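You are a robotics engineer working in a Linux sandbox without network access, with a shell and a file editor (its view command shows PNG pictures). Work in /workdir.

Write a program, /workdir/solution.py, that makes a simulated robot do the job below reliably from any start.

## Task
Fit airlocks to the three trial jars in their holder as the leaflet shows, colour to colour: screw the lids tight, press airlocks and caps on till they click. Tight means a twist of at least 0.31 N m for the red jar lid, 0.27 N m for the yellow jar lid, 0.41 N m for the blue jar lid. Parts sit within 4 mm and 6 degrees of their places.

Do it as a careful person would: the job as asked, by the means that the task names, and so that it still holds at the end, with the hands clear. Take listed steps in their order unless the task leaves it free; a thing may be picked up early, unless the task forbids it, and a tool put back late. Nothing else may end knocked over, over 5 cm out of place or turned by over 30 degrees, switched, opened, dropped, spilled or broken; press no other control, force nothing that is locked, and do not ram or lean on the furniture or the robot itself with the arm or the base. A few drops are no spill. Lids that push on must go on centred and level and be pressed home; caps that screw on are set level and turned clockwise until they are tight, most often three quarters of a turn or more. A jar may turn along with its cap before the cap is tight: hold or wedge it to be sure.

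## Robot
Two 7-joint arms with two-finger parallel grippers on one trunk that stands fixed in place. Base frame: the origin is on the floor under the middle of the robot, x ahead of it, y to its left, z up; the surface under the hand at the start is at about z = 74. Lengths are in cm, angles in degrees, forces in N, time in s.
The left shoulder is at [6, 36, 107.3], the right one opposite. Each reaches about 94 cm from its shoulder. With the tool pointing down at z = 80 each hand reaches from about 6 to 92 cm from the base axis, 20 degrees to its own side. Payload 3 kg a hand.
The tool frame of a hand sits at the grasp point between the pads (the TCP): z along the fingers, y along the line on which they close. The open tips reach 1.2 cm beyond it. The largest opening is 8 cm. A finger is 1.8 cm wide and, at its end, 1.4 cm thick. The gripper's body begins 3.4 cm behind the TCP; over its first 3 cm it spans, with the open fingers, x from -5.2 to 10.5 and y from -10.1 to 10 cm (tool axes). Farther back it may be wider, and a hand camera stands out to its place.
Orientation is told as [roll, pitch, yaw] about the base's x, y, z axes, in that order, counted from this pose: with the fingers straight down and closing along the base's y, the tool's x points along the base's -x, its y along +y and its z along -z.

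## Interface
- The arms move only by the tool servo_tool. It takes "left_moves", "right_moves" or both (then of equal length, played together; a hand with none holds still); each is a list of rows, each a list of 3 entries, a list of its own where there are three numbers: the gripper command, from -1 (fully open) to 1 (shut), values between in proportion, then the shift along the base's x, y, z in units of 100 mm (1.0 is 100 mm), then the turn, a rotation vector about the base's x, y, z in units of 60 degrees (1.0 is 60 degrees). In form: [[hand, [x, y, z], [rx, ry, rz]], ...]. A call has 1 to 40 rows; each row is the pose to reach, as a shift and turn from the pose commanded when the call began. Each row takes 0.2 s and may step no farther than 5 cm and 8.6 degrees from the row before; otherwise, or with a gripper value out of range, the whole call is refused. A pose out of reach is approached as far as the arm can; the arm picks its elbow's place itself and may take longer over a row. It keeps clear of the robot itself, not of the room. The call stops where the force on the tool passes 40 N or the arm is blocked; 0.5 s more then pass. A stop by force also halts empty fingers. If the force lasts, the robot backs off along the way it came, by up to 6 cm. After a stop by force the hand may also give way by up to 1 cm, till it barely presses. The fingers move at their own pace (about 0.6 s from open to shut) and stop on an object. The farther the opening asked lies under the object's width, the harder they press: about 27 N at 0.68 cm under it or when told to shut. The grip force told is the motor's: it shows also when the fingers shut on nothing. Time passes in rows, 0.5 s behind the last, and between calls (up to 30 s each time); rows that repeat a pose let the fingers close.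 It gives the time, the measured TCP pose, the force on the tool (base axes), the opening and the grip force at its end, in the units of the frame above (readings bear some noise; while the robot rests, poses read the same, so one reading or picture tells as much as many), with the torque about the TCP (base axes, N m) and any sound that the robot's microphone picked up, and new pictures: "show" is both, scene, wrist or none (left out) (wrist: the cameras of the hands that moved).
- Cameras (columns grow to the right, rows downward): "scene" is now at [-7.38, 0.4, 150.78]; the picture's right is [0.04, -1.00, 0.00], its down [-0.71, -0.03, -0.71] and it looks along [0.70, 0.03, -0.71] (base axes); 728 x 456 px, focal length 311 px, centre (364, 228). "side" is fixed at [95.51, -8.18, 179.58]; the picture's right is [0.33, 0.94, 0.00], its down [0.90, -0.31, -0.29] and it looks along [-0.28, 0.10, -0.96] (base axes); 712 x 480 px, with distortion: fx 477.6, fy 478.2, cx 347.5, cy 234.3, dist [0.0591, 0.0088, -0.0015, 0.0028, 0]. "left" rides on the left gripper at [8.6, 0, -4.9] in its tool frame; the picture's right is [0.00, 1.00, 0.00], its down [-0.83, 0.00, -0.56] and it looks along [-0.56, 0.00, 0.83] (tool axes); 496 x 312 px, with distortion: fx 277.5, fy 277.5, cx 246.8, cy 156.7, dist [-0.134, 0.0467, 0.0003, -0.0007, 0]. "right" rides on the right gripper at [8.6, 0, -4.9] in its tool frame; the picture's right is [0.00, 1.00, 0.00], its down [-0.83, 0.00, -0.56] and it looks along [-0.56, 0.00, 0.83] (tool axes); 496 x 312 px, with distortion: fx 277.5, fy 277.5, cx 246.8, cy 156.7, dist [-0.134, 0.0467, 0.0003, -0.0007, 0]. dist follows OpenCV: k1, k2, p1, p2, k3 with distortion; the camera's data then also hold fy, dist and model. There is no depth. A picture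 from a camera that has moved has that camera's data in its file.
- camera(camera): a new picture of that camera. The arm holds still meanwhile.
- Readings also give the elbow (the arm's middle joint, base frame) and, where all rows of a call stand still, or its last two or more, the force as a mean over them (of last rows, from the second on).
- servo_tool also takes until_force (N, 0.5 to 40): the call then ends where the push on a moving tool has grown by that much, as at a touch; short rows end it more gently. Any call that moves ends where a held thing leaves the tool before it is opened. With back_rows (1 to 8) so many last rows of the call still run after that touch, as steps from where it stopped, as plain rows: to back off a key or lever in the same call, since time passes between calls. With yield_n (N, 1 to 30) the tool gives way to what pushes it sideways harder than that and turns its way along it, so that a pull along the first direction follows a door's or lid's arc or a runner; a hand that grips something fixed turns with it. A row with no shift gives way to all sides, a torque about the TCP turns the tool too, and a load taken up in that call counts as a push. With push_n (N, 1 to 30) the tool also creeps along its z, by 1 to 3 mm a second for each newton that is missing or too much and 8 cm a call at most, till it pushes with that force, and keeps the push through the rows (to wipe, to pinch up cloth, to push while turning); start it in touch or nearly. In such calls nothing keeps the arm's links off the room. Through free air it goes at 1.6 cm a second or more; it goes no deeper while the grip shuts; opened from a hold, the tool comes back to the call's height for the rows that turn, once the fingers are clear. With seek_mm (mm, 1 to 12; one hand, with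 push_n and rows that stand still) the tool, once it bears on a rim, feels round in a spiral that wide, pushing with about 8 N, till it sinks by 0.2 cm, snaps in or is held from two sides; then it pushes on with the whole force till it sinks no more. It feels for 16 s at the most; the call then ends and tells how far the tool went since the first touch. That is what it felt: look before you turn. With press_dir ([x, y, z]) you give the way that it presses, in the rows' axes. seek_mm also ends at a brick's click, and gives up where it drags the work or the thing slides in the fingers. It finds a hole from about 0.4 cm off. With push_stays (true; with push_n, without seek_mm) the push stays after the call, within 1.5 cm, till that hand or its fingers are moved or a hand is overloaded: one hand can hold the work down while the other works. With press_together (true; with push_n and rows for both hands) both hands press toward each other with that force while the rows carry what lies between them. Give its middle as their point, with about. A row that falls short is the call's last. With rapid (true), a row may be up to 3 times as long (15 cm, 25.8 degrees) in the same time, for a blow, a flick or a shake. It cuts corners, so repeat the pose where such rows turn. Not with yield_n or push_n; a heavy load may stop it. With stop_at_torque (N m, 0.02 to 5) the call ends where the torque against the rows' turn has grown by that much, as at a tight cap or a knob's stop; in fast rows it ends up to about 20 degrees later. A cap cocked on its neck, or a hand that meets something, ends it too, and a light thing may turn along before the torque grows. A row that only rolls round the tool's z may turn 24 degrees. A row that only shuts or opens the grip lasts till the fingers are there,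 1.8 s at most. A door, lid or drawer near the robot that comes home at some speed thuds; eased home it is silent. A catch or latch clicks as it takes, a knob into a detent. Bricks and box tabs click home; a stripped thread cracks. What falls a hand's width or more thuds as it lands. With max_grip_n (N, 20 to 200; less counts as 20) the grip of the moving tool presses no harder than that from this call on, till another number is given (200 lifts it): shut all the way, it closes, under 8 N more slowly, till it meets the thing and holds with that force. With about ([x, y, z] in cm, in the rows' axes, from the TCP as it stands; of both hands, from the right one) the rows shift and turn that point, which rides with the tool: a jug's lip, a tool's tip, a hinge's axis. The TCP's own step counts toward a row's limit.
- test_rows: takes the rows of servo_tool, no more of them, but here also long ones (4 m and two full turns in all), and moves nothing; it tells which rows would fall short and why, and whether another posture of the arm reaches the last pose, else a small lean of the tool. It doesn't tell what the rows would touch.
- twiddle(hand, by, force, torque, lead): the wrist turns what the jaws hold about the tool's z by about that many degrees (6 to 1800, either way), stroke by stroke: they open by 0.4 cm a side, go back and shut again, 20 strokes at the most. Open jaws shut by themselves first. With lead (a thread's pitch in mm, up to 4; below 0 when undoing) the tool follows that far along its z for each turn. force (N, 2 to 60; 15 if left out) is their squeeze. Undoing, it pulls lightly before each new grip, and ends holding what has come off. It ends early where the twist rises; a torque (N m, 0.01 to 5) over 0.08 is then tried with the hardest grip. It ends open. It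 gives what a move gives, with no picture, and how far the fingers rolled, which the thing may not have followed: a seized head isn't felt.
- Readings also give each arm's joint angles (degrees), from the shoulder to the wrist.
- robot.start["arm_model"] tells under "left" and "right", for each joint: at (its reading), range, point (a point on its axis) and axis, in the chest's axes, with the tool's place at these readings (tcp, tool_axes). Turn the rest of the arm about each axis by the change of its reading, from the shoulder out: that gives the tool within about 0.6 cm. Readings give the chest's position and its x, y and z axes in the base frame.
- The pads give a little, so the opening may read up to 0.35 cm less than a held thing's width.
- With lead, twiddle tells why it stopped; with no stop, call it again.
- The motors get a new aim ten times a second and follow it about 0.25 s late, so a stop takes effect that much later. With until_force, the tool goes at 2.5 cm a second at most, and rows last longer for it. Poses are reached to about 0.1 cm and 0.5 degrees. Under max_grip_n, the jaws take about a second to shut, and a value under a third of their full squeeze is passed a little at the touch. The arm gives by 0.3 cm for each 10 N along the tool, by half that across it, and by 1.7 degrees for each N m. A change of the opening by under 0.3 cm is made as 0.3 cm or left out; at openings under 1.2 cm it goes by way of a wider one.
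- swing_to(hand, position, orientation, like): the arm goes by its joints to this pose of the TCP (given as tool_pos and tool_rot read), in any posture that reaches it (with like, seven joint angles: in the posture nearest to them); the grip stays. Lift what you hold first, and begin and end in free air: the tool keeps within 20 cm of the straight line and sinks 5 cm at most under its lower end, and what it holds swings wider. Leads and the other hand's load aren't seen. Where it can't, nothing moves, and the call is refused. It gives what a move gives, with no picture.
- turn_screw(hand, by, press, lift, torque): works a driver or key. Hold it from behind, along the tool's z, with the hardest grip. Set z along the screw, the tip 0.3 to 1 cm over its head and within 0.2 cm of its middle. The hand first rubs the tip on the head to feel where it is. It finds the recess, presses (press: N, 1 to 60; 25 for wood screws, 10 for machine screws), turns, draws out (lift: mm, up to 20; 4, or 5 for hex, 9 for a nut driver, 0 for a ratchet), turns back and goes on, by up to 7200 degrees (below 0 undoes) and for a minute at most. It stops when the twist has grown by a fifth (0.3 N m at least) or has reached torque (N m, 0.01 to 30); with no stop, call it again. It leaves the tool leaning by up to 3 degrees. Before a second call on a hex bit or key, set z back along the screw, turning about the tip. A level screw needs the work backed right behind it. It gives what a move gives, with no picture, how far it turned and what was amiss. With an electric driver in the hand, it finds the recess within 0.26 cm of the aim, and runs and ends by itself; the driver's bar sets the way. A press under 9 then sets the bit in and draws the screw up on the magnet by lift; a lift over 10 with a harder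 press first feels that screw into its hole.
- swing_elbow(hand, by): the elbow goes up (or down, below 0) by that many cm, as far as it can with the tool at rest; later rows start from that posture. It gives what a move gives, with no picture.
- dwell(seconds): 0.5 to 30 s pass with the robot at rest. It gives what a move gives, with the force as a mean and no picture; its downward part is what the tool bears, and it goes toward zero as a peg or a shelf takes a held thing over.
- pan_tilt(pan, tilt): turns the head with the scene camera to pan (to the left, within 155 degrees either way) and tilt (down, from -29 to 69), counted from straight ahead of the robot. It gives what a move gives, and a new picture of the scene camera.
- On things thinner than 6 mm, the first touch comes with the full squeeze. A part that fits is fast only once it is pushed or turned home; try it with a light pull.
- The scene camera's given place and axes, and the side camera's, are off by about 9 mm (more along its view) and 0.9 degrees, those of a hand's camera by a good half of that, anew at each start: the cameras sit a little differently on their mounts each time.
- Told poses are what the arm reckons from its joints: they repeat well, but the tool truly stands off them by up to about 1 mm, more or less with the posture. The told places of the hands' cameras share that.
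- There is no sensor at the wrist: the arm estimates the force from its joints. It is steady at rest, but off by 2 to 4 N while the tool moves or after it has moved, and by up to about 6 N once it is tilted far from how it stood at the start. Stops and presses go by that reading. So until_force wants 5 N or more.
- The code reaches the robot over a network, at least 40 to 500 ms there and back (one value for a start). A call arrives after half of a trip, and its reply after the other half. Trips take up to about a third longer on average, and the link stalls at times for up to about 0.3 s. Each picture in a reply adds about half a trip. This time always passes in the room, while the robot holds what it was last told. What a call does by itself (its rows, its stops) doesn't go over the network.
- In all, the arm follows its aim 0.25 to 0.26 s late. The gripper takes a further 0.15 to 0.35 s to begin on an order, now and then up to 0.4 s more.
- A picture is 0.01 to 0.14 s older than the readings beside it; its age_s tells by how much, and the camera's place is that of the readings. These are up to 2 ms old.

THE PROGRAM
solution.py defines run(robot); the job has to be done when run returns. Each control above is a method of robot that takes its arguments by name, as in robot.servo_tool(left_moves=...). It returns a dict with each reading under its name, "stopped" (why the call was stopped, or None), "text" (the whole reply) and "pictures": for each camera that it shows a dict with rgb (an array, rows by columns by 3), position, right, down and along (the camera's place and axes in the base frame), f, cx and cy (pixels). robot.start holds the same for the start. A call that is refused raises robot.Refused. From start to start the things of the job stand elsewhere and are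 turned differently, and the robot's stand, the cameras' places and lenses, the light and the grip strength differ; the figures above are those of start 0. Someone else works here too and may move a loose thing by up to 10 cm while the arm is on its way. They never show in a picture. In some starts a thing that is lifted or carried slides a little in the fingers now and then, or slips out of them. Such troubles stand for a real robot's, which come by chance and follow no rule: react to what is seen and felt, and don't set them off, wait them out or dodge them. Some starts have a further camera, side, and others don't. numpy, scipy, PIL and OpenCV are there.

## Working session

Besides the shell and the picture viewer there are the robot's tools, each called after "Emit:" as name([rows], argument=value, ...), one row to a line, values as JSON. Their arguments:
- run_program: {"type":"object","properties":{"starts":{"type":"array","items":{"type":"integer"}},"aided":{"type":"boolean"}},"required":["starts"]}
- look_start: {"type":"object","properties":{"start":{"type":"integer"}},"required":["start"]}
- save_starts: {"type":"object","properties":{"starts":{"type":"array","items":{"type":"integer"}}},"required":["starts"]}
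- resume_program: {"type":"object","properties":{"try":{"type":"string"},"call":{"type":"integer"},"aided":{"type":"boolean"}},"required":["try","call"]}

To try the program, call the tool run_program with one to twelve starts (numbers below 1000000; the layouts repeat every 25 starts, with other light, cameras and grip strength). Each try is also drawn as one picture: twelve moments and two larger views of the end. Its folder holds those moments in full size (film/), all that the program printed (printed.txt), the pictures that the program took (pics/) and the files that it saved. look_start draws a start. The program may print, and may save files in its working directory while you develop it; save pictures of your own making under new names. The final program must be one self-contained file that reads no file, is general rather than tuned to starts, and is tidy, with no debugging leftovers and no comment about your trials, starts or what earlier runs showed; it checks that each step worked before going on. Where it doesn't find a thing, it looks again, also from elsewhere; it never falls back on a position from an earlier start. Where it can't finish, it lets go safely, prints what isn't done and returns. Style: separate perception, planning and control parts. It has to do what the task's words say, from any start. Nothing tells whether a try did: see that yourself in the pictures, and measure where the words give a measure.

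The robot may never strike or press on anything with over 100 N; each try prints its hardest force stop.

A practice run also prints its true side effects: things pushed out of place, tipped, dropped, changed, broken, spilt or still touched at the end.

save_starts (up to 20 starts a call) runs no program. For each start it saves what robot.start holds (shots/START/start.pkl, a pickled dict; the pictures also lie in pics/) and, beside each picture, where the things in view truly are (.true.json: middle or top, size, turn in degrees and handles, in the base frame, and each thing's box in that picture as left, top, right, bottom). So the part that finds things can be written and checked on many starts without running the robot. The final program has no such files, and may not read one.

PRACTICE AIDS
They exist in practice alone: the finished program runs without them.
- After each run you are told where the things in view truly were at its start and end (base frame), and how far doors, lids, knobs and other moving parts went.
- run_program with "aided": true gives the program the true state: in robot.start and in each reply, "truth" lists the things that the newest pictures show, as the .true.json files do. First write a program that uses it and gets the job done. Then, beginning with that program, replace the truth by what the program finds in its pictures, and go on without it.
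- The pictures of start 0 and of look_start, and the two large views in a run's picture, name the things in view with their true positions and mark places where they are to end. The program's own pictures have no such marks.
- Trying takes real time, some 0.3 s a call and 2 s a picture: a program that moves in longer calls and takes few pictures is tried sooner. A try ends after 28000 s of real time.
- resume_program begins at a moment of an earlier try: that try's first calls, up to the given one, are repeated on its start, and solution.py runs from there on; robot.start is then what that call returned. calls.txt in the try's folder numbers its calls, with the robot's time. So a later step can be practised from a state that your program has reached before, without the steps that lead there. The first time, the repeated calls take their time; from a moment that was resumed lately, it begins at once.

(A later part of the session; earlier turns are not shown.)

```bash
cd /workdir && cat src/5_room.py src/6_plan.py
```

```text
# ======================================================================== planning: the arms and the room

LINK_RADIUS = 5.8


class Kinematics:
    """Forward and inverse kinematics of one arm, for many poses at once."""

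    def __init__(self, start, side):
        model = start["arm_model"][side]
        chest = np.array(start["chest position"], float)
        axes = np.array(start["chest axes"], float).T
        self.zero = np.radians(model["at"])
        self.low, self.high = np.radians(model["range"]).T
        self.points = np.array(model["point"]) @ axes.T + chest
        self.axes = unit(np.array(model["axis"]) @ axes.T)
        self.tcp = axes @ model["tcp"] + chest
        self.tool = orthonormal(axes @ np.array(model["tool_axes"]).T)
        self.cross = [np.cross(np.eye(3), a) for a in self.axes]
        self.bulge = 1 if side == "right" else -1
        self.wound = self.low[6] + 0.25 if self.axes[6] @ self.tool[:, 2] > 0 else self.high[6] - 0.25  # to screw from

    def forward(self, q):
        """TCP, tool axes, and each joint's point and axis for joint angles q (n x 7)."""
        change = np.atleast_2d(q) - self.zero
        rot = np.tile(np.eye(3), (len(change), 1, 1))
        shift = np.zeros((len(change), 3))
        points, axes = [], []
        for k, (point, axis, cross) in enumerate(zip(self.points, self.axes, self.cross)):
            points.append(rot @ point + shift)
            axes.append(rot @ axis)
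            angle = change[:, k, None, None]
            rot = rot @ (np.eye(3) + np.sin(angle) * cross + (1 - np.cos(angle)) * (cross @ cross))
            shift = points[-1] - rot @ point
        return rot @ self.tcp + shift, rot @ self.tool, np.stack(points, 1), np.stack(axes, 1)

    def links(self, q):
        """The middles of balls of LINK_RADIUS that fill the wrist and the forearm."""
        tcp, tool, points, axes = self.forward(q)
        wrist, bulge, forearm = points[:, 5], 7 * self.bulge * axes[:, 5], -axes[:, 4]
        forearm = forearm * np.sign(np.sum(forearm * (points[:, 3] - wrist), 1, keepdims=True))
        head = tcp - 22 * tool[..., 2]
        return np.stack([head, (head + wrist) / 2, wrist, wrist + bulge, wrist + bulge + 7 * forearm,
                         wrist + bulge / 2 + 14 * forearm, wrist + 21 * forearm, wrist + 28 * forearm], 1)

    def margin(self, q):
        """Degrees left to the nearest joint stop."""
        return np.degrees(np.minimum(q - self.low, self.high - q).min(-1))

    def strain(self, q):
        """How awkward a posture is: joints near their stops, the elbow swung far out or folded, the wrist straight."""
        room = np.degrees(np.minimum(q - self.low, self.high - q))
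        return ((np.clip(1 - room / 35, 0, None) ** 2).sum(-1) + 0.12 * q[..., 2] ** 2
                + ramp(np.degrees(q[..., 3]), 138, 165) + ramp(np.degrees(q[..., 5]), 30, 0) ** 2)

    def track(self, q, pos, rot, steps=30, relax=True):
        """Joint angles near q that reach the poses, and whether they do."""
        q = np.array(q, float)
        for step in range(steps + 1):
            tcp, tool, points, axes = self.forward(q)
            error = np.c_[(pos - tcp) / 30, Rot.from_matrix(rot @ tool.transpose(0, 2, 1)).as_rotvec()]
            if step == steps:
                break
            jac = np.concatenate([np.cross(axes, tcp[:, None] - points) / 30, axes], 2)
            inverse = jac @ np.linalg.inv(jac.transpose(0, 2, 1) @ jac + 2e-3 * np.eye(6))
            move = (inverse @ error[..., None])[..., 0]
            if relax and step < steps - 5:
                zone = np.radians(35)
                ease = np.clip(1 - (q - self.low) / zone, 0, None) - np.clip(1 - (self.high - q) / zone, 0, None)
                ease[:, 2] -= 0.08 * q[:, 2]
                ease[:, 5] += ramp(np.degrees(q[:, 5]), 30, 0)
                move += 0.6 * (ease - (inverse @ (jac.transpose(0, 2, 1) @ ease[..., None]))[..., 0])
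            move *= np.minimum(1, 0.5 / (np.abs(move).max(1, keepdims=True) + 1e-9))
            q = np.clip(q + move, self.low + 0.02, self.high - 0.02)
        return q, (np.linalg.norm(error[:, :3], axis=1) < 0.005) & (np.linalg.norm(error[:, 3:], axis=1) < 0.01)

    def solve(self, pos, rot):
        """The easiest posture for each pose, and its strain (infinite where out of reach)."""
        pos, rot = np.reshape(pos, (-1, 3)), np.reshape(rot, (-1, 3, 3))
        seeds = np.radians([[20, 30, 0, 95, 0, 55, roll] for roll in (-160, -45, 70)])
        n = len(pos)
        q, reached = self.track(np.repeat(seeds, n, 0), np.tile(pos, (3, 1)), np.tile(rot, (3, 1, 1)))
        strain = np.where(reached, self.strain(q), np.inf).reshape(3, n)
        best = strain.argmin(0)
        return q.reshape(3, n, 7)[best, np.arange(n)], strain[best, np.arange(n)]


def surface(boxes, step):
    """Points on the outside of some boxes."""
    clouds = []
    for low, high in boxes:
        cloud = grid(*(np.linspace(a, b, int(np.ceil((b - a) / step)) + 1) for a, b in zip(low, high)))
        clouds.append(cloud[np.any(np.isclose(cloud, low) | np.isclose(cloud, high), 1)])
    return np.concatenate(clouds)


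PALM_POINTS, FINGER_POINTS = surface(PALM, 1.8), surface(FINGER, 0.75)


def finger_points(openings):
    one = FINGER_POINTS + np.multiply.outer(openings, Y)[..., None, :] / 2
    return np.concatenate([one, one * [1, -1, 1]], -2)


def box_distance(thing, size, points):
    x, y, z = np.moveaxis(np.abs(thing.local(points)) - size / 2, -1, 0)
    outside = np.sqrt(np.maximum(x, 0) ** 2 + np.maximum(y, 0) ** 2 + np.maximum(z, 0) ** 2)
    return outside + np.minimum(np.maximum(np.maximum(x, y), z), 0)


class Room:
    """What the hands have to keep clear of: the bench's fixtures and the given parts."""

    def __init__(self, bench, parts):
        self.bench = bench
        self.solids = [(part.hull(), part.distance) for part in parts]
        for thing, size in bench.blocks:
            self.solids.append((thing.world(corners(-size / 2, size / 2)), partial(box_distance, thing, size)))

    def height(self, points):
        """Of the lowest point of each set, over the table and the mat."""
        height = points[..., 2] - TABLE
        low = height < MAT_SIZE[2] + 3
        height -= MAT_SIZE[2] * ~low
        height[low] = np.minimum(height[low], box_distance(self.bench.mat, MAT_SIZE, points[low]))
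        return height.min(-1)

    def leaflet_distance(self, points):
        """The leaflet counts as solid from its face back to the wall."""
        leaflet = self.bench.leaflet
        local, ahead = leaflet.local(points), (points - leaflet.centre) @ unit(leaflet.rot[:, 0] * [1, 1, 0])
        sheet = np.maximum(-local[..., 0], np.abs(local[..., 1]) - LEAFLET_SIZE[1] / 2)
        top = leaflet.world(LEAFLET_SIZE * UP / 2)[2]
        return np.minimum(np.maximum(sheet, points[..., 2] - top) - LEAFLET_SIZE[0], WALL_BEHIND_LEAFLET - ahead)

    def distance(self, points, most):
        """From each set of points to the nearest thing that stands on the table, up to a limit."""
        near, spread = np.minimum(self.leaflet_distance(points), most), np.moveaxis(points, -1, 0).copy()
        low, high = spread.min((1, 2)), spread.max((1, 2))
        for hull, distance in self.solids:
            first, last = hull.min(0) - most, hull.max(0) + most
            if np.all((first < high) & (last > low)):
                close = np.all((spread > first[:, None, None]) & (spread < last[:, None, None]), 0)
                near[close] = np.minimum(near[close], distance(points[close]))
        return near.min(-1)

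    def gap(self, points, most):
        return np.minimum(self.distance(points, most), self.height(points))

    def hand_room(self, positions, rots, openings, most=1.5):
        """How much room the hand has at each pose; below 0 it touches something."""
        fingers, palm = (placed(points, positions, rots) for points in (finger_points(openings), PALM_POINTS))
        room = np.where(self.height(fingers) < 0.1, -np.inf, self.height(palm) - 0.25)
        rest = room > 0
        if rest.any():
            near = np.minimum(self.distance(fingers[rest], most), self.distance(palm[rest], most + 0.3) - 0.3)
            room[rest] = np.minimum(room[rest], near)
        return room

    def link_room(self, kinematics, q, most=3.0):
        return self.gap(kinematics.links(q), most + LINK_RADIUS) - LINK_RADIUS


class UnseenRoom(Room):
    """The room before the first look: all that is lower than a finished stack counts as taken."""

    def __init__(self):
        pass

    def gap(self, points, most):
        return points[..., 2].min(-1) - (TABLE + 18)


# ======================================================================== planning: grasps

SIDES = {"left": 1, "right": -1}
PARKING = {side: np.array([36.0, 56.0 * sign, 108.0]) for side, sign in SIDES.items()}
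HOVER = 2.5  # how far over a rim a part is held to be lined up
SPOTS = {(x, sign * y): cost for sign in (-1, 1) for x, y, cost in (  # to put parts aside, in the holder's frame
    (-1, 27, 0), (8, 27, 0), (-1, 22, 0.1), (8, 21, 0.2), (-15, 28, 0.4), (-15, 19, 0.4), (-16, 9, 0.8), (-17, 37, 1))}


@dataclass(eq=False)
class Grasp:
    """The tool's pose in the frame of a part."""
    offset: np.ndarray
    rot: np.ndarray
    width: float
    cost: float = 0.0
    spread: float = 0.0  # how much wider the jaws have to be to get round the part


def across(kind, height, slant, side=-1, short=0.0, cost=0.0):
    """Jaws across a part, the tool slanted from its axis, the camera toward its top (1) or its foot (-1)."""
    z = -turn(Y, slant) @ UP
    return Grasp(height * UP + short * X, np.column_stack([np.cross(side * Y, z), side * Y, z]), 2 * kind.widest, cost)


def lengthwise(height, short, width, skew, lean, side, cost):
    """Jaws on the two ends of a part, turned from its axis by the skew and leaning about their closing line."""
    axes = turn(X, skew) @ turn(UP, lean) @ np.column_stack([np.cross(side * UP, -X), side * UP, -X])
    return Grasp(height * UP + short * X, axes, width, cost)


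def skewed(grasp, degrees):
    """A grasp with the jaws turned about the tool's z; as they close, they turn the part square."""
    a = np.radians(abs(degrees))
    return replace(grasp, rot=grasp.rot @ turn(UP, degrees), cost=grasp.cost + a * 2.5,
                   spread=grasp.width * (1 / np.cos(a) - 1) + 1.8 * np.tan(a))


def clear_of(kind, grasps):
    body = Part.at(kind, "white", np.zeros(3), UP)
    return [grasp for grasp in grasps if body.distance(PALM_POINTS @ grasp.rot.T + grasp.offset).min() > 0.3]


def slants(most, step):
    return [(slant, side) for slant in np.arange(0, most + 1, step) for side in (-1, 1) if slant or side < 0]


@cache
def fitting_grasps(kind):
    """The ways to hold a part from which it can be fitted; the hand's camera has to see what matters."""
    if kind is JAR:
        found = [across(kind, t, slant, side, 0, slant / 200 + 0.15 * (side > 0) + abs(t - 2.3) / 5)
                 for t in (2.3, 2.8) for slant, side in slants(90, 15)]
    elif kind is AIRLOCK:
        found = [across(kind, t, slant, side, short, abs(slant - 30) / 100 + abs(t - 2.4) / 10 + short / 3)
                 for t in (2.4, 1.0) for slant, side in slants(90, 10) for short in (0, 0.6) if side < 0]
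    elif kind is FLOAT:
        found = [across(kind, t, slant, side, short, slant / 200 + 0.1 * (side > 0) + abs(t - 1.7) / 5 + short / 4)
                 for t in (1.7, 1.2) for slant, side in slants(90, 10) for short in (0, 0.4, 0.7) if slant or not short]
    else:
        found = [across(kind, 1.4 - kind.half, 0)]
    return clear_of(kind, found)


@cache
def moving_grasps(kind):
    """The ways to hold a part that do for getting it out of a tight place."""
    if kind in (LID, CAP):
        return [across(kind, 1.4 - kind.half + slant / 100, slant, side, short, slant / 60 + short / 2)
                for slant, side in slants(40, 10) for short in (0, 0.4)]
    heights = {JAR: (2.3, 0, -2.3, -4.2), AIRLOCK: (3.3, 1.5, -0.8), FLOAT: (1.5, 0.8, 0, -0.8, -1.5)}[kind]
    found = [across(kind, t, slant, side, short, abs(t) / kind.half / 3 + short / 3)
             for t in heights for slant, side in slants(150, 10) for short in (0.3, 0.7)]
    leans = list(product(range(-50, 51, 10), (-1, 1)))
    if kind is AIRLOCK:
        found += [replace(across(kind, -3.4, slant, side, 0.3, 1.0), width=0.9) for slant, side in slants(170, 10) if slant > 60]
        found += [skewed(grasp, degrees) for grasp in found if grasp.offset[0] < 0.5 for degrees in (-25, 25)]
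        found += [lengthwise(0.85, 1.8, 6.1, skew, 0, side, 1.0) for skew in (-8, 0, 8) for side in (-1, 1)]
        found += [replace(lengthwise(0.85, 1.6, 6.1, skew, lean, side, 1.3), spread=0.7) for skew in (-15, 15) for lean, side in leans]
        found += [lengthwise(1.1, 0.5, 6.5, skew, lean, side, 0.8) for skew in (-30, 30) for lean, side in leans]
    if kind is FLOAT:
        found += [lengthwise(0, short, 3.3 + abs(skew) / 35, skew, 0, side, 0.3 + abs(skew) / 40)
                  for short in (0.35, 0.75) for skew in (-20, 0, 20) for side in (-1, 1)]
    return clear_of(kind, found)


@dataclass
class Stance:
    """A pose of the tool at a part, the way back from it, and the arm and the posture that reach it."""
    grasp: Grasp
    position: np.ndarray
    rot: np.ndarray
    back: np.ndarray
    cost: float
    opening: float = 0.0
    side: str = None
    joints: np.ndarray = None


def stack(stances, *names):
    return (np.array([getattr(stance, name) for stance in stances]) for name in names)


def with_room(room, stances):
    """Those stances that the open hand can come down to, each with its opening and the cost of tight room."""
    positions, rots, backs = stack(stances, "position", "rot", "back")
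    widths = np.array([stance.grasp.width + stance.grasp.spread for stance in stances])
    openings, worth = widths.copy(), np.full(len(stances), -np.inf)
    for gap, loss in ((0.35, 0.45), (0.8, 0.0)):
        opening = np.minimum(widths + 2 * gap, 8.0)
        free = np.where(np.isfinite(worth) | (gap < 0.5), np.inf, 0)
        for share, lift in ((0, 0), (0.5, 0), (1, 0), (1, 4), (1, 9)):
            k = np.nonzero(free > 0.03)[0]
            if len(k):
                at = positions[k] + share * backs[k] + lift * UP
                free[k] = np.minimum(free[k], room.hand_room(at, rots[k], opening[k]))
        better = (free > 0.03) & (free - loss > worth)
        openings[better], worth[better] = opening[better], free[better] - loss
    return [replace(stance, opening=opening, cost=stance.cost + 0.4 * (1.5 - free) ** 2)
            for stance, opening, free in zip(stances, openings, worth) if np.isfinite(free)]


def within_reach(side, kinematics, room, stances):
    """Those stances that an arm reaches, each with its posture and the cost of its strain."""
    positions, rots, backs = stack(stances, "position", "rot", "back")
    joints, strain = kinematics.solve(positions, rots)
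    before, reached = kinematics.track(joints, positions + backs, rots, 10, False)
    links = np.minimum(room.link_room(kinematics, joints), room.link_room(kinematics, before))
    margin = np.minimum(kinematics.margin(joints), kinematics.margin(before))
    apart = np.linalg.norm((positions - PARKING[side] * [1, -1, 1])[:, :2], axis=1) > 33
    cramped = ramp(kinematics.links(before)[:, 2, 0], 28, 18)  # the wrist comes near the trunk
    costs = np.where(reached & apart & (links > 0.5) & (margin > 4), strain + 0.1 * (3 - links) + cramped, np.inf)
    return [replace(stance, side=side, joints=q, cost=stance.cost + cost)
            for stance, q, cost in zip(stances, joints, costs) if np.isfinite(cost)]


def best_stance(arms, room, stances, further=lambda stance: 0.0, slack=0.5):
    """A cheap stance that one of the arms can take, counting the cost of what follows from it."""
    stances, best = sorted(stances, key=lambda stance: stance.cost), None
    for first in range(0, len(stances), 200):
        if best and stances[first].cost + slack > best.cost:
            break
        roomy = [stance for stance in with_room(room, stances[first:first + 200]) if not best or stance.cost < best.cost]
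        reached = [stance for arm in arms.items() for stance in within_reach(*arm, room, roomy)] if roomy else []
        for stance in sorted(reached, key=lambda stance: stance.cost):
            if best and stance.cost + slack / 2 > best.cost:
                break
            stance.cost += further(stance)
            if stance.cost < (best.cost if best else np.inf):
                best = stance
    return best


def spun(part, step):
    """The part's axes rolled about its axis, from where x is as steep as it can be."""
    lead = UP if abs(part.axis[2]) < 0.999 else X
    x = unit(lead - part.axis * (part.axis @ lead))
    return np.column_stack([x, np.cross(part.axis, x), part.axis]) @ turn(UP, np.arange(0, 360, step))


def from_above(part, grasps, cost=0.0):
    """The stances at a part that rests on the bench. Jaws that close level are preferred."""
    frames, found = spun(part, 15 if abs(part.axis[2]) > 0.95 else 7.5), []
    for grasp in grasps:
        positions, rots = part.centre + frames @ grasp.offset, frames @ grasp.rot
        lowest = placed(corners(*PALM[0]), positions, rots)[..., 2].min(1)
        found += [Stance(grasp, positions[k], rots[k], -4.5 * rots[k, :, 2], cost + grasp.cost + 3 * rots[k, 2, 1] ** 2)
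                  for k in np.nonzero((rots[:, 2, 2] < -0.45) & (lowest > TABLE + 0.25))[0]]
    return found


def at_seat(seat, grasp):
    """The stances that hold a part at its seat. A float is let go as deep in its cup as the fingers allow."""
    frames, rise = spun(seat, 7.5), 0.0
    positions, rots = seat.centre + frames @ grasp.offset, frames @ grasp.rot
    if seat.kind is FLOAT:
        rim = seat.centre[2] + TOUCH[FLOAT] - FLOAT.half
        rise = max(0.0, rim + 0.35 - placed(finger_points(grasp.width), positions, rots)[..., 2].min())
    return [Stance(grasp, position + rise * UP, rot, (TOUCH[seat.kind] - rise + HOVER) * UP, 0.3 * rise)
            for position, rot in zip(positions, rots) if rise < 3.7]


def set_down(bench, part, grasp):
    """The stances that hold a part just over a free spot, standing or with its top toward the robot."""
    kind, found = part.kind, []
    room = Room(bench, [other for other in bench.parts if other is not part])
    axes = [(UP, 0.0)] * (kind is not AIRLOCK)
    if kind.half > kind.widest:
        axes += [(turn(UP, heading) @ -bench.holder.rot[:, 0], 0.2 + abs(heading) / 150) for heading in range(-135, 181, 45)]
    for (spot, spot_cost), (axis, axis_cost) in product(SPOTS.items(), axes):
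        centre = bench.holder.world(np.r_[spot, 0])
        centre[2] = bench.floors(centre)[0] + kind.reach_down(axis[2]) + 0.4
        there = Part.at(kind, part.colour, centre, axis)
        free = room.distance(there.hull()[None], 8)[0]
        if free > 2.5:
            found += from_above(there, [grasp], spot_cost + axis_cost + ramp(free, 8, 2.5))
    return found


def plan_taking(arms, room, part, grasps, releases):
    """The best stance to take a part with a grasp from which one of its releases can be reached."""
    @cache
    def cost_of_release(grasp, side):
        stance = best_stance({side: arms[side]}, room, releases(grasp))
        return stance.cost if stance else np.inf

    return best_stance(arms, room, from_above(part, grasps), lambda stance: cost_of_release(stance.grasp, stance.side))


def walled_in(arms, bench, part):
    """Whether the stacks will leave no way to take a part by the time its turn comes."""
    kinds = list(SEATS)
    room = Room(bench, [bench.seat(kind, colour) for kind in kinds[:kinds.index(part.kind) + 1] for colour in COLOURS])
    grasps = fitting_grasps(CAP) if part.kind is CAP else moving_grasps(part.kind)
    return best_stance(arms, room, from_above(part, grasps), slack=np.inf) is None


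def viewing_pose(target, rot, distance):
    return target - rot @ (LENS + distance * SIGHT)


def plan_look(arms, room, target, heading, lean, distance):
    """A stance from which a hand's camera looks at a point, about with a heading, a lean and from a distance."""
    stances, open_hand = [], Grasp(np.zeros(3), np.eye(3), 8.0)
    for aside, more, scale in product(range(-40, 41, 20), (-15, 0, 15), (1, 1.25, 1.5)):
        rot = tool_axes(heading + aside, lean + more)
        position = viewing_pose(target, rot, distance * scale)
        sight = target - np.outer(np.arange(4, distance * scale), rot @ SIGHT)
        cost = abs(aside) / 80 + abs(more) / 100 + scale + 2 * (room.gap(sight[None], 1)[0] < 0.7)
        if room.gap(placed(PALM_POINTS, position[None], rot[None]), 2)[0] > 1.5:
            stances.append(Stance(open_hand, position, rot, np.zeros(3), cost))
    return best_stance(arms, room, stances)


# ======================================================================== planning: ways

def raised(kinematics, pose, heights):
    """Postures with the tool straight over a pose (position, rot, joints), at each height or as near as it gets."""
    position, rot, joints = pose
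    above = position + np.outer(np.maximum(heights - position[2], 0), UP)
    q, reached = kinematics.track(np.tile(joints, (len(above), 1)), above, rot, 15, False)
    reached &= kinematics.margin(q) > min(3, kinematics.margin(joints))
    return q[np.maximum.accumulate(np.arange(len(q)) * reached)]


def swings(kinematics, first, last, count):
    """The postures that split a swing so that the tool keeps near the straight line."""
    q = np.linspace(first, last, count + 1)
    positions, rots = kinematics.forward(q)[:2]
    return kinematics.track(q, np.linspace(positions[0], positions[-1], count + 1), rots, 8 * (count > 1), False)[0]


def swing_room(kinematics, room, stops, points):
    """How much room the arm and the points that ride on its tool have in the swings from stop to stop."""
    least = np.inf
    for first, last in pairwise(stops):
        q = np.linspace(first, last, 6 + int(np.abs(last - first).sum() * 5))
        positions, rots = kinematics.forward(q)[:2]
        off = np.linalg.norm(np.cross(positions - positions[0], unit(positions[-1] - positions[0] + 1e-6)), axis=1)
        if off.max() > 15 or positions[[0, -1], 2].min() - positions[:, 2].min() > 4:
            return -np.inf
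        least = min(least, room.gap(placed(points, positions, rots), 3).min(), room.link_room(kinematics, q).min())
    return least


def plan_way(kinematics, room, start, end, points):
    """The postures of a way that rises from one pose, swings across and ends over another; and its room."""
    heights = np.arange(TABLE + 8, TABLE + 45, 4)
    ends, best = list(zip(raised(kinematics, start, heights), raised(kinematics, end, heights))), (None, -np.inf)
    for count, (first, last) in product((1, 2, 4), ends):
        stops = swings(kinematics, first, last, count)
        free = swing_room(kinematics, room, stops, points)
        if free > best[1] + 0.2:
            best = stops, free
        if free > 2.5:
            return stops, free
    return best
```

```bash
cd /workdir && cat src/7_control.py src/8_cell.py
```

```text
# ======================================================================== control: one arm

class Mishap(Exception):
    """A step did not go as planned; the message tells what was seen or felt."""


class Lost(Mishap):
    """A part isn't where it was; it is likely to lie near the given place."""

    def __init__(self, message, place):
        super().__init__(message)
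        self.place = place


class Link:
    """The robot's controls, its latest readings and whether it has heard a click."""

    def __init__(self, robot):
        self.robot, self.reading, self.clicked = robot, robot.start, False

    def call(self, control, **arguments):
        try:
            reply = getattr(self.robot, control)(**arguments)
        except self.robot.Refused as refusal:
            raise Mishap(f"{control} was refused: {refusal}") from None
        self.reading = {**self.reading, **reply}
        self.clicked |= any(sound in str(reply.get("heard")) for sound in ("click", "snap"))
        return reply


def paced(length):
    """The shares of a way, so many full rows long, at which its rows end. They shorten toward the end."""
    shares, left = [], length
    while left > 0.33:
        left -= min(1, 0.18 + 0.45 * left)
        shares.append(1 - left / length)
    return shares + [1.0]


class Arm:
    """Moves one hand. Every move is reckoned from the measured pose."""

    def __init__(self, link, side):
        self.link, self.side = link, side
        self.kinematics = Kinematics(link.robot.start, side)
        self.camera = Camera()
        self.command = -1.0
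        self.held = None  # the part between the fingers, in the tool's frame
        self.width = 0.0  # of that part, as the jaws found it
        self.source = None  # the stance at which it was taken

    def read(self, name):
        return np.array(self.link.reading[f"{self.side}_{name}"], float)

    @property
    def position(self):
        return self.read("tool_pos")

    @property
    def rot(self):
        return Rot.from_euler("xyz", self.read("tool_rot"), degrees=True).as_matrix() @ TOOL_DOWN

    @property
    def joints(self):
        return np.radians(self.read("joint angles"))

    @property
    def opening(self):
        return float(self.read("grip_width"))

    @property
    def load(self):
        """The held part, where it is now."""
        return self.held.in_world(self.position, self.rot)

    @property
    def grasp(self):
        axes = frame_along(self.held.axis)
        return Grasp(-self.held.centre @ axes, axes.T, self.width)

    def play(self, shifts, spins, **options):
        rows = [[self.command, (shift / 10).tolist(), (spin / 60).tolist()] for shift, spin in zip(shifts, spins)]
        reply = self.link.call("servo_tool", **{f"{self.side}_moves": rows}, **options)
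        self.check_load()
        return reply

    def check_load(self):
        if self.held and self.opening < min(self.width - 1.5, self.width / 2):
            part, self.held = self.held, None
            raise Lost(f"the {part} slipped out of the {self.side} hand", self.position)

    def move(self, position, rot=None, **options):
        """Goes along a straight line through free air."""
        shift = position - self.position
        spin = np.zeros(3) if rot is None else Rot.from_matrix(rot @ self.rot.T).as_rotvec(degrees=True)
        shares = paced(max(np.linalg.norm(shift) / 4.5, np.linalg.norm(spin) / 8))
        reply = self.play(np.outer(shares, shift), np.outer(shares, spin), **options)
        if np.linalg.norm(self.position - position) > 1.5 or "force" in str(reply["stopped"]):
            raise Mishap(f"the {self.side} hand fell short: {reply['stopped']}")

    def feel(self, position, force, step=0.5):
        """Creeps toward a point till the push has grown by a force; gives how far it stopped short."""
        shift = position - self.position
        shares = np.linspace(0, 1, int(np.clip(np.linalg.norm(shift) / step, 0, 39)) + 2)[1:]
        reply = self.play(np.outer(shares, shift), np.outer(shares, np.zeros(3)), until_force=force)
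        short = position - self.position
        if not reply["stopped"] and np.linalg.norm(short) > 0.25:  # it still pushes, if with less than that force
            self.play(-short[None], np.zeros((1, 3)))
        return float(np.linalg.norm(short))

    def roll(self, degrees, **options):
        """Turns the tool about its own z."""
        shares = np.linspace(0, 1, int(abs(degrees) / 20) + 2)[1:]
        self.play(np.outer(shares, np.zeros(3)), np.outer(shares, degrees * self.rot[:, 2]), **options)

    def swing(self, joints):
        """Goes to a posture by the joints. Where that is refused, the tool follows the same way by rows."""
        count = 2 + int(np.abs(joints - self.joints).max() / 0.6)
        positions, rots = self.kinematics.forward(np.linspace(self.joints, joints, count))[:2]
        with warnings.catch_warnings(action="ignore"):
            orientation = Rot.from_matrix(rots[-1] @ TOOL_DOWN).as_euler("xyz", degrees=True)
        try:
            reply = self.link.call("swing_to", hand=self.side, position=positions[-1].tolist(),
                                   orientation=orientation.tolist(), like=np.degrees(joints).tolist())
        except Mishap:
            for position, rot in zip(positions[1:], rots[1:]):
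                self.move(position, rot)
            return
        self.check_load()
        if np.linalg.norm(self.position - positions[-1]) > 2:
            raise Mishap(f"the {self.side} arm's swing fell short: {reply['stopped']}")

    def hold_still(self, **options):
        return self.play(np.zeros((1, 3)), np.zeros((1, 3)), **options)

    def open(self, opening=8.0):
        self.held = None
        if abs(self.command - (1 - opening / 4)) > 0.01:
            self.command = float(1 - opening / 4)
            self.hold_still()

    def shut(self, width):
        """Closes the jaws, which are to stop on something of about that width."""
        self.command = 1.0
        stopped = self.hold_still()["stopped"]
        self.width = self.opening
        if stopped or not -0.65 < self.width - width < 0.45:
            raise Mishap(f"the {self.side} jaws stopped at {self.width:.2f} cm instead of {width:.2f} cm")

    def look(self):
        picture = self.hold_still(show="wrist")["pictures"][self.side]
        return View(picture, self.camera, (self.position, self.rot), self.opening)


# ======================================================================== control: getting about and looking

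# Views of the right hand, mirrored for the left: target in the holder's frame, heading, lean, distance.
OVERVIEW = (((0, 0, 1.8), -60, -10, 29), ((0, 0, 1.8), 0, -15, 30), ((15, -6, -2), 0, 3, 35),
            ((0, 0, 1.8), 70, 10, 31), ((0, 0, 1.8), 150, -25, 31), ((14, -30, -2), 170, -28, 34),
            ((18, -24, -2), 65, 8, 35), ((20, -27, -2), 0, 0, 36), ((-3, -28, -2), 0, -10, 36))


class Cell:
    """The two arms at the bench."""

    def __init__(self, robot):
        self.link = Link(robot)
        self.arms = {side: Arm(self.link, side) for side in SIDES}
        self.models = {side: arm.kinematics for side, arm in self.arms.items()}
        self.head = Camera()
        self.bench = None

    def room(self, but=None):
        return Room(self.bench, [part for part in self.bench.parts if part is not but]) if self.bench else UnseenRoom()

    def travel(self, arm, position, rot, joints=None):
        """Rises, swings across and comes down to a pose."""
        if joints is None:
            (joints,), (strain,) = arm.kinematics.solve(position, rot)
            if np.isinf(strain):
                raise Mishap(f"the {arm.side} hand can't reach {position.round()}")
        near = np.linalg.norm(position - arm.position) < 2.5 and np.abs(joints - arm.joints).max() < 0.3
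        if not near:
            points = np.vstack([PALM_POINTS, finger_points(arm.opening)] + ([arm.held.hull()] if arm.held else []))
            stops, free = plan_way(arm.kinematics, self.room(), (arm.position, arm.rot, arm.joints),
                                   (position, rot, joints), points)
            if free < 0.5:
                raise Mishap(f"no clear way for the {arm.side} hand to {position.round()}")
            rise = arm.kinematics.forward(stops[0])[0][0, 2] - arm.position[2]
            if rise > 0.7:
                arm.move(arm.position + rise * UP)
            for stop in stops[1:]:
                arm.swing(stop)
        if near or np.linalg.norm(position - arm.position) > 0.3:
            arm.move(position, rot)

    def park(self, arm):
        if np.linalg.norm(arm.position - PARKING[arm.side]) > 3:
            self.travel(arm, PARKING[arm.side], tool_axes(0))

    def alone(self, side):
        """An arm, once the other one is out of its way."""
        for other in self.arms.values():
            if other.side != side:
                self.park(other)
        return self.arms[side]

    def stand_by(self, stance):
        """Takes the stance's arm to where its way in begins."""
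        arm = self.alone(stance.side)
        self.travel(arm, stance.position + stance.back, stance.rot, stance.joints)
        return arm

    def spot_holder(self):
        """The holder, roughly, from the head's camera."""
        for arm in self.arms.values():
            self.park(arm)
        for pan, tilt in ((0, 45), (0, 36), (20, 42), (-20, 42)):
            view = View(self.link.call("pan_tilt", pan=pan, tilt=tilt)["pictures"]["scene"], self.head)
            holder = find_fixture([view], "wood", HOLDER_SIZE, TABLE + MAT_SIZE[2] + HOLDER_SIZE[2] / 2,
                                  grid(np.arange(35, 95), np.arange(-45, 45)), upright_rots(-90, 90, 10), 8)
            if holder and holder.rating > LIKELY:
                return holder
        raise Mishap("the holder isn't to be seen")

    def overview(self, holder, aside):
        """Pictures of the whole bench from both hands, their headings turned aside by some degrees."""
        views = []
        for side, sign in SIDES.items():
            arm = self.alone(side)
            arm.open()
            for target, heading, lean, distance in OVERVIEW:
                rot = holder.rot @ tool_axes(aside - sign * heading, lean)
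                with suppress(Mishap):
                    self.travel(arm, viewing_pose(holder.world(np.multiply(target, [1, -sign, 1])), rot, distance), rot)
                    views.append(arm.look())
        return views

    def look_round(self, target, headings=(0, 90, 180, 270), lean=-8, distance=27):
        """Yields pictures of a spot from several sides, with the hand that is nearer to it as far as that will do."""
        arms = sorted(self.arms.values(), key=lambda arm: np.linalg.norm(arm.position - target))
        for heading in headings:
            stances = (plan_look({arm.side: arm.kinematics}, self.room(), target, heading, lean, distance) for arm in arms)
            stance = next(filter(None, stances), None)
            if stance:
                with suppress(Mishap):
                    arm = self.stand_by(stance)
                    arm.open()
                    yield arm.look()

    def survey(self, aside=0):
        """Finds the fixtures and checks the stacks; forgets the loose parts. Gives the pictures."""
        holder = self.bench.holder if self.bench and not aside else self.spot_holder()
        views = self.overview(holder, aside)
        if len(views) < len(OVERVIEW):
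            raise Mishap("too few pictures of the bench could be taken")
        if self.bench:
            self.bench.loose = []
            follow_holder(self.bench, holder, views)
            for colour in COLOURS:
                review_stack(self.bench, colour, views)
        else:
            calibrate(holder, views)
            self.bench = find_fixtures(views, holder) if holder.rating > SURE else None
        if not self.bench:
            raise Mishap("the holder, the mat, the rack and the leaflet weren't all made out")
        return views
```

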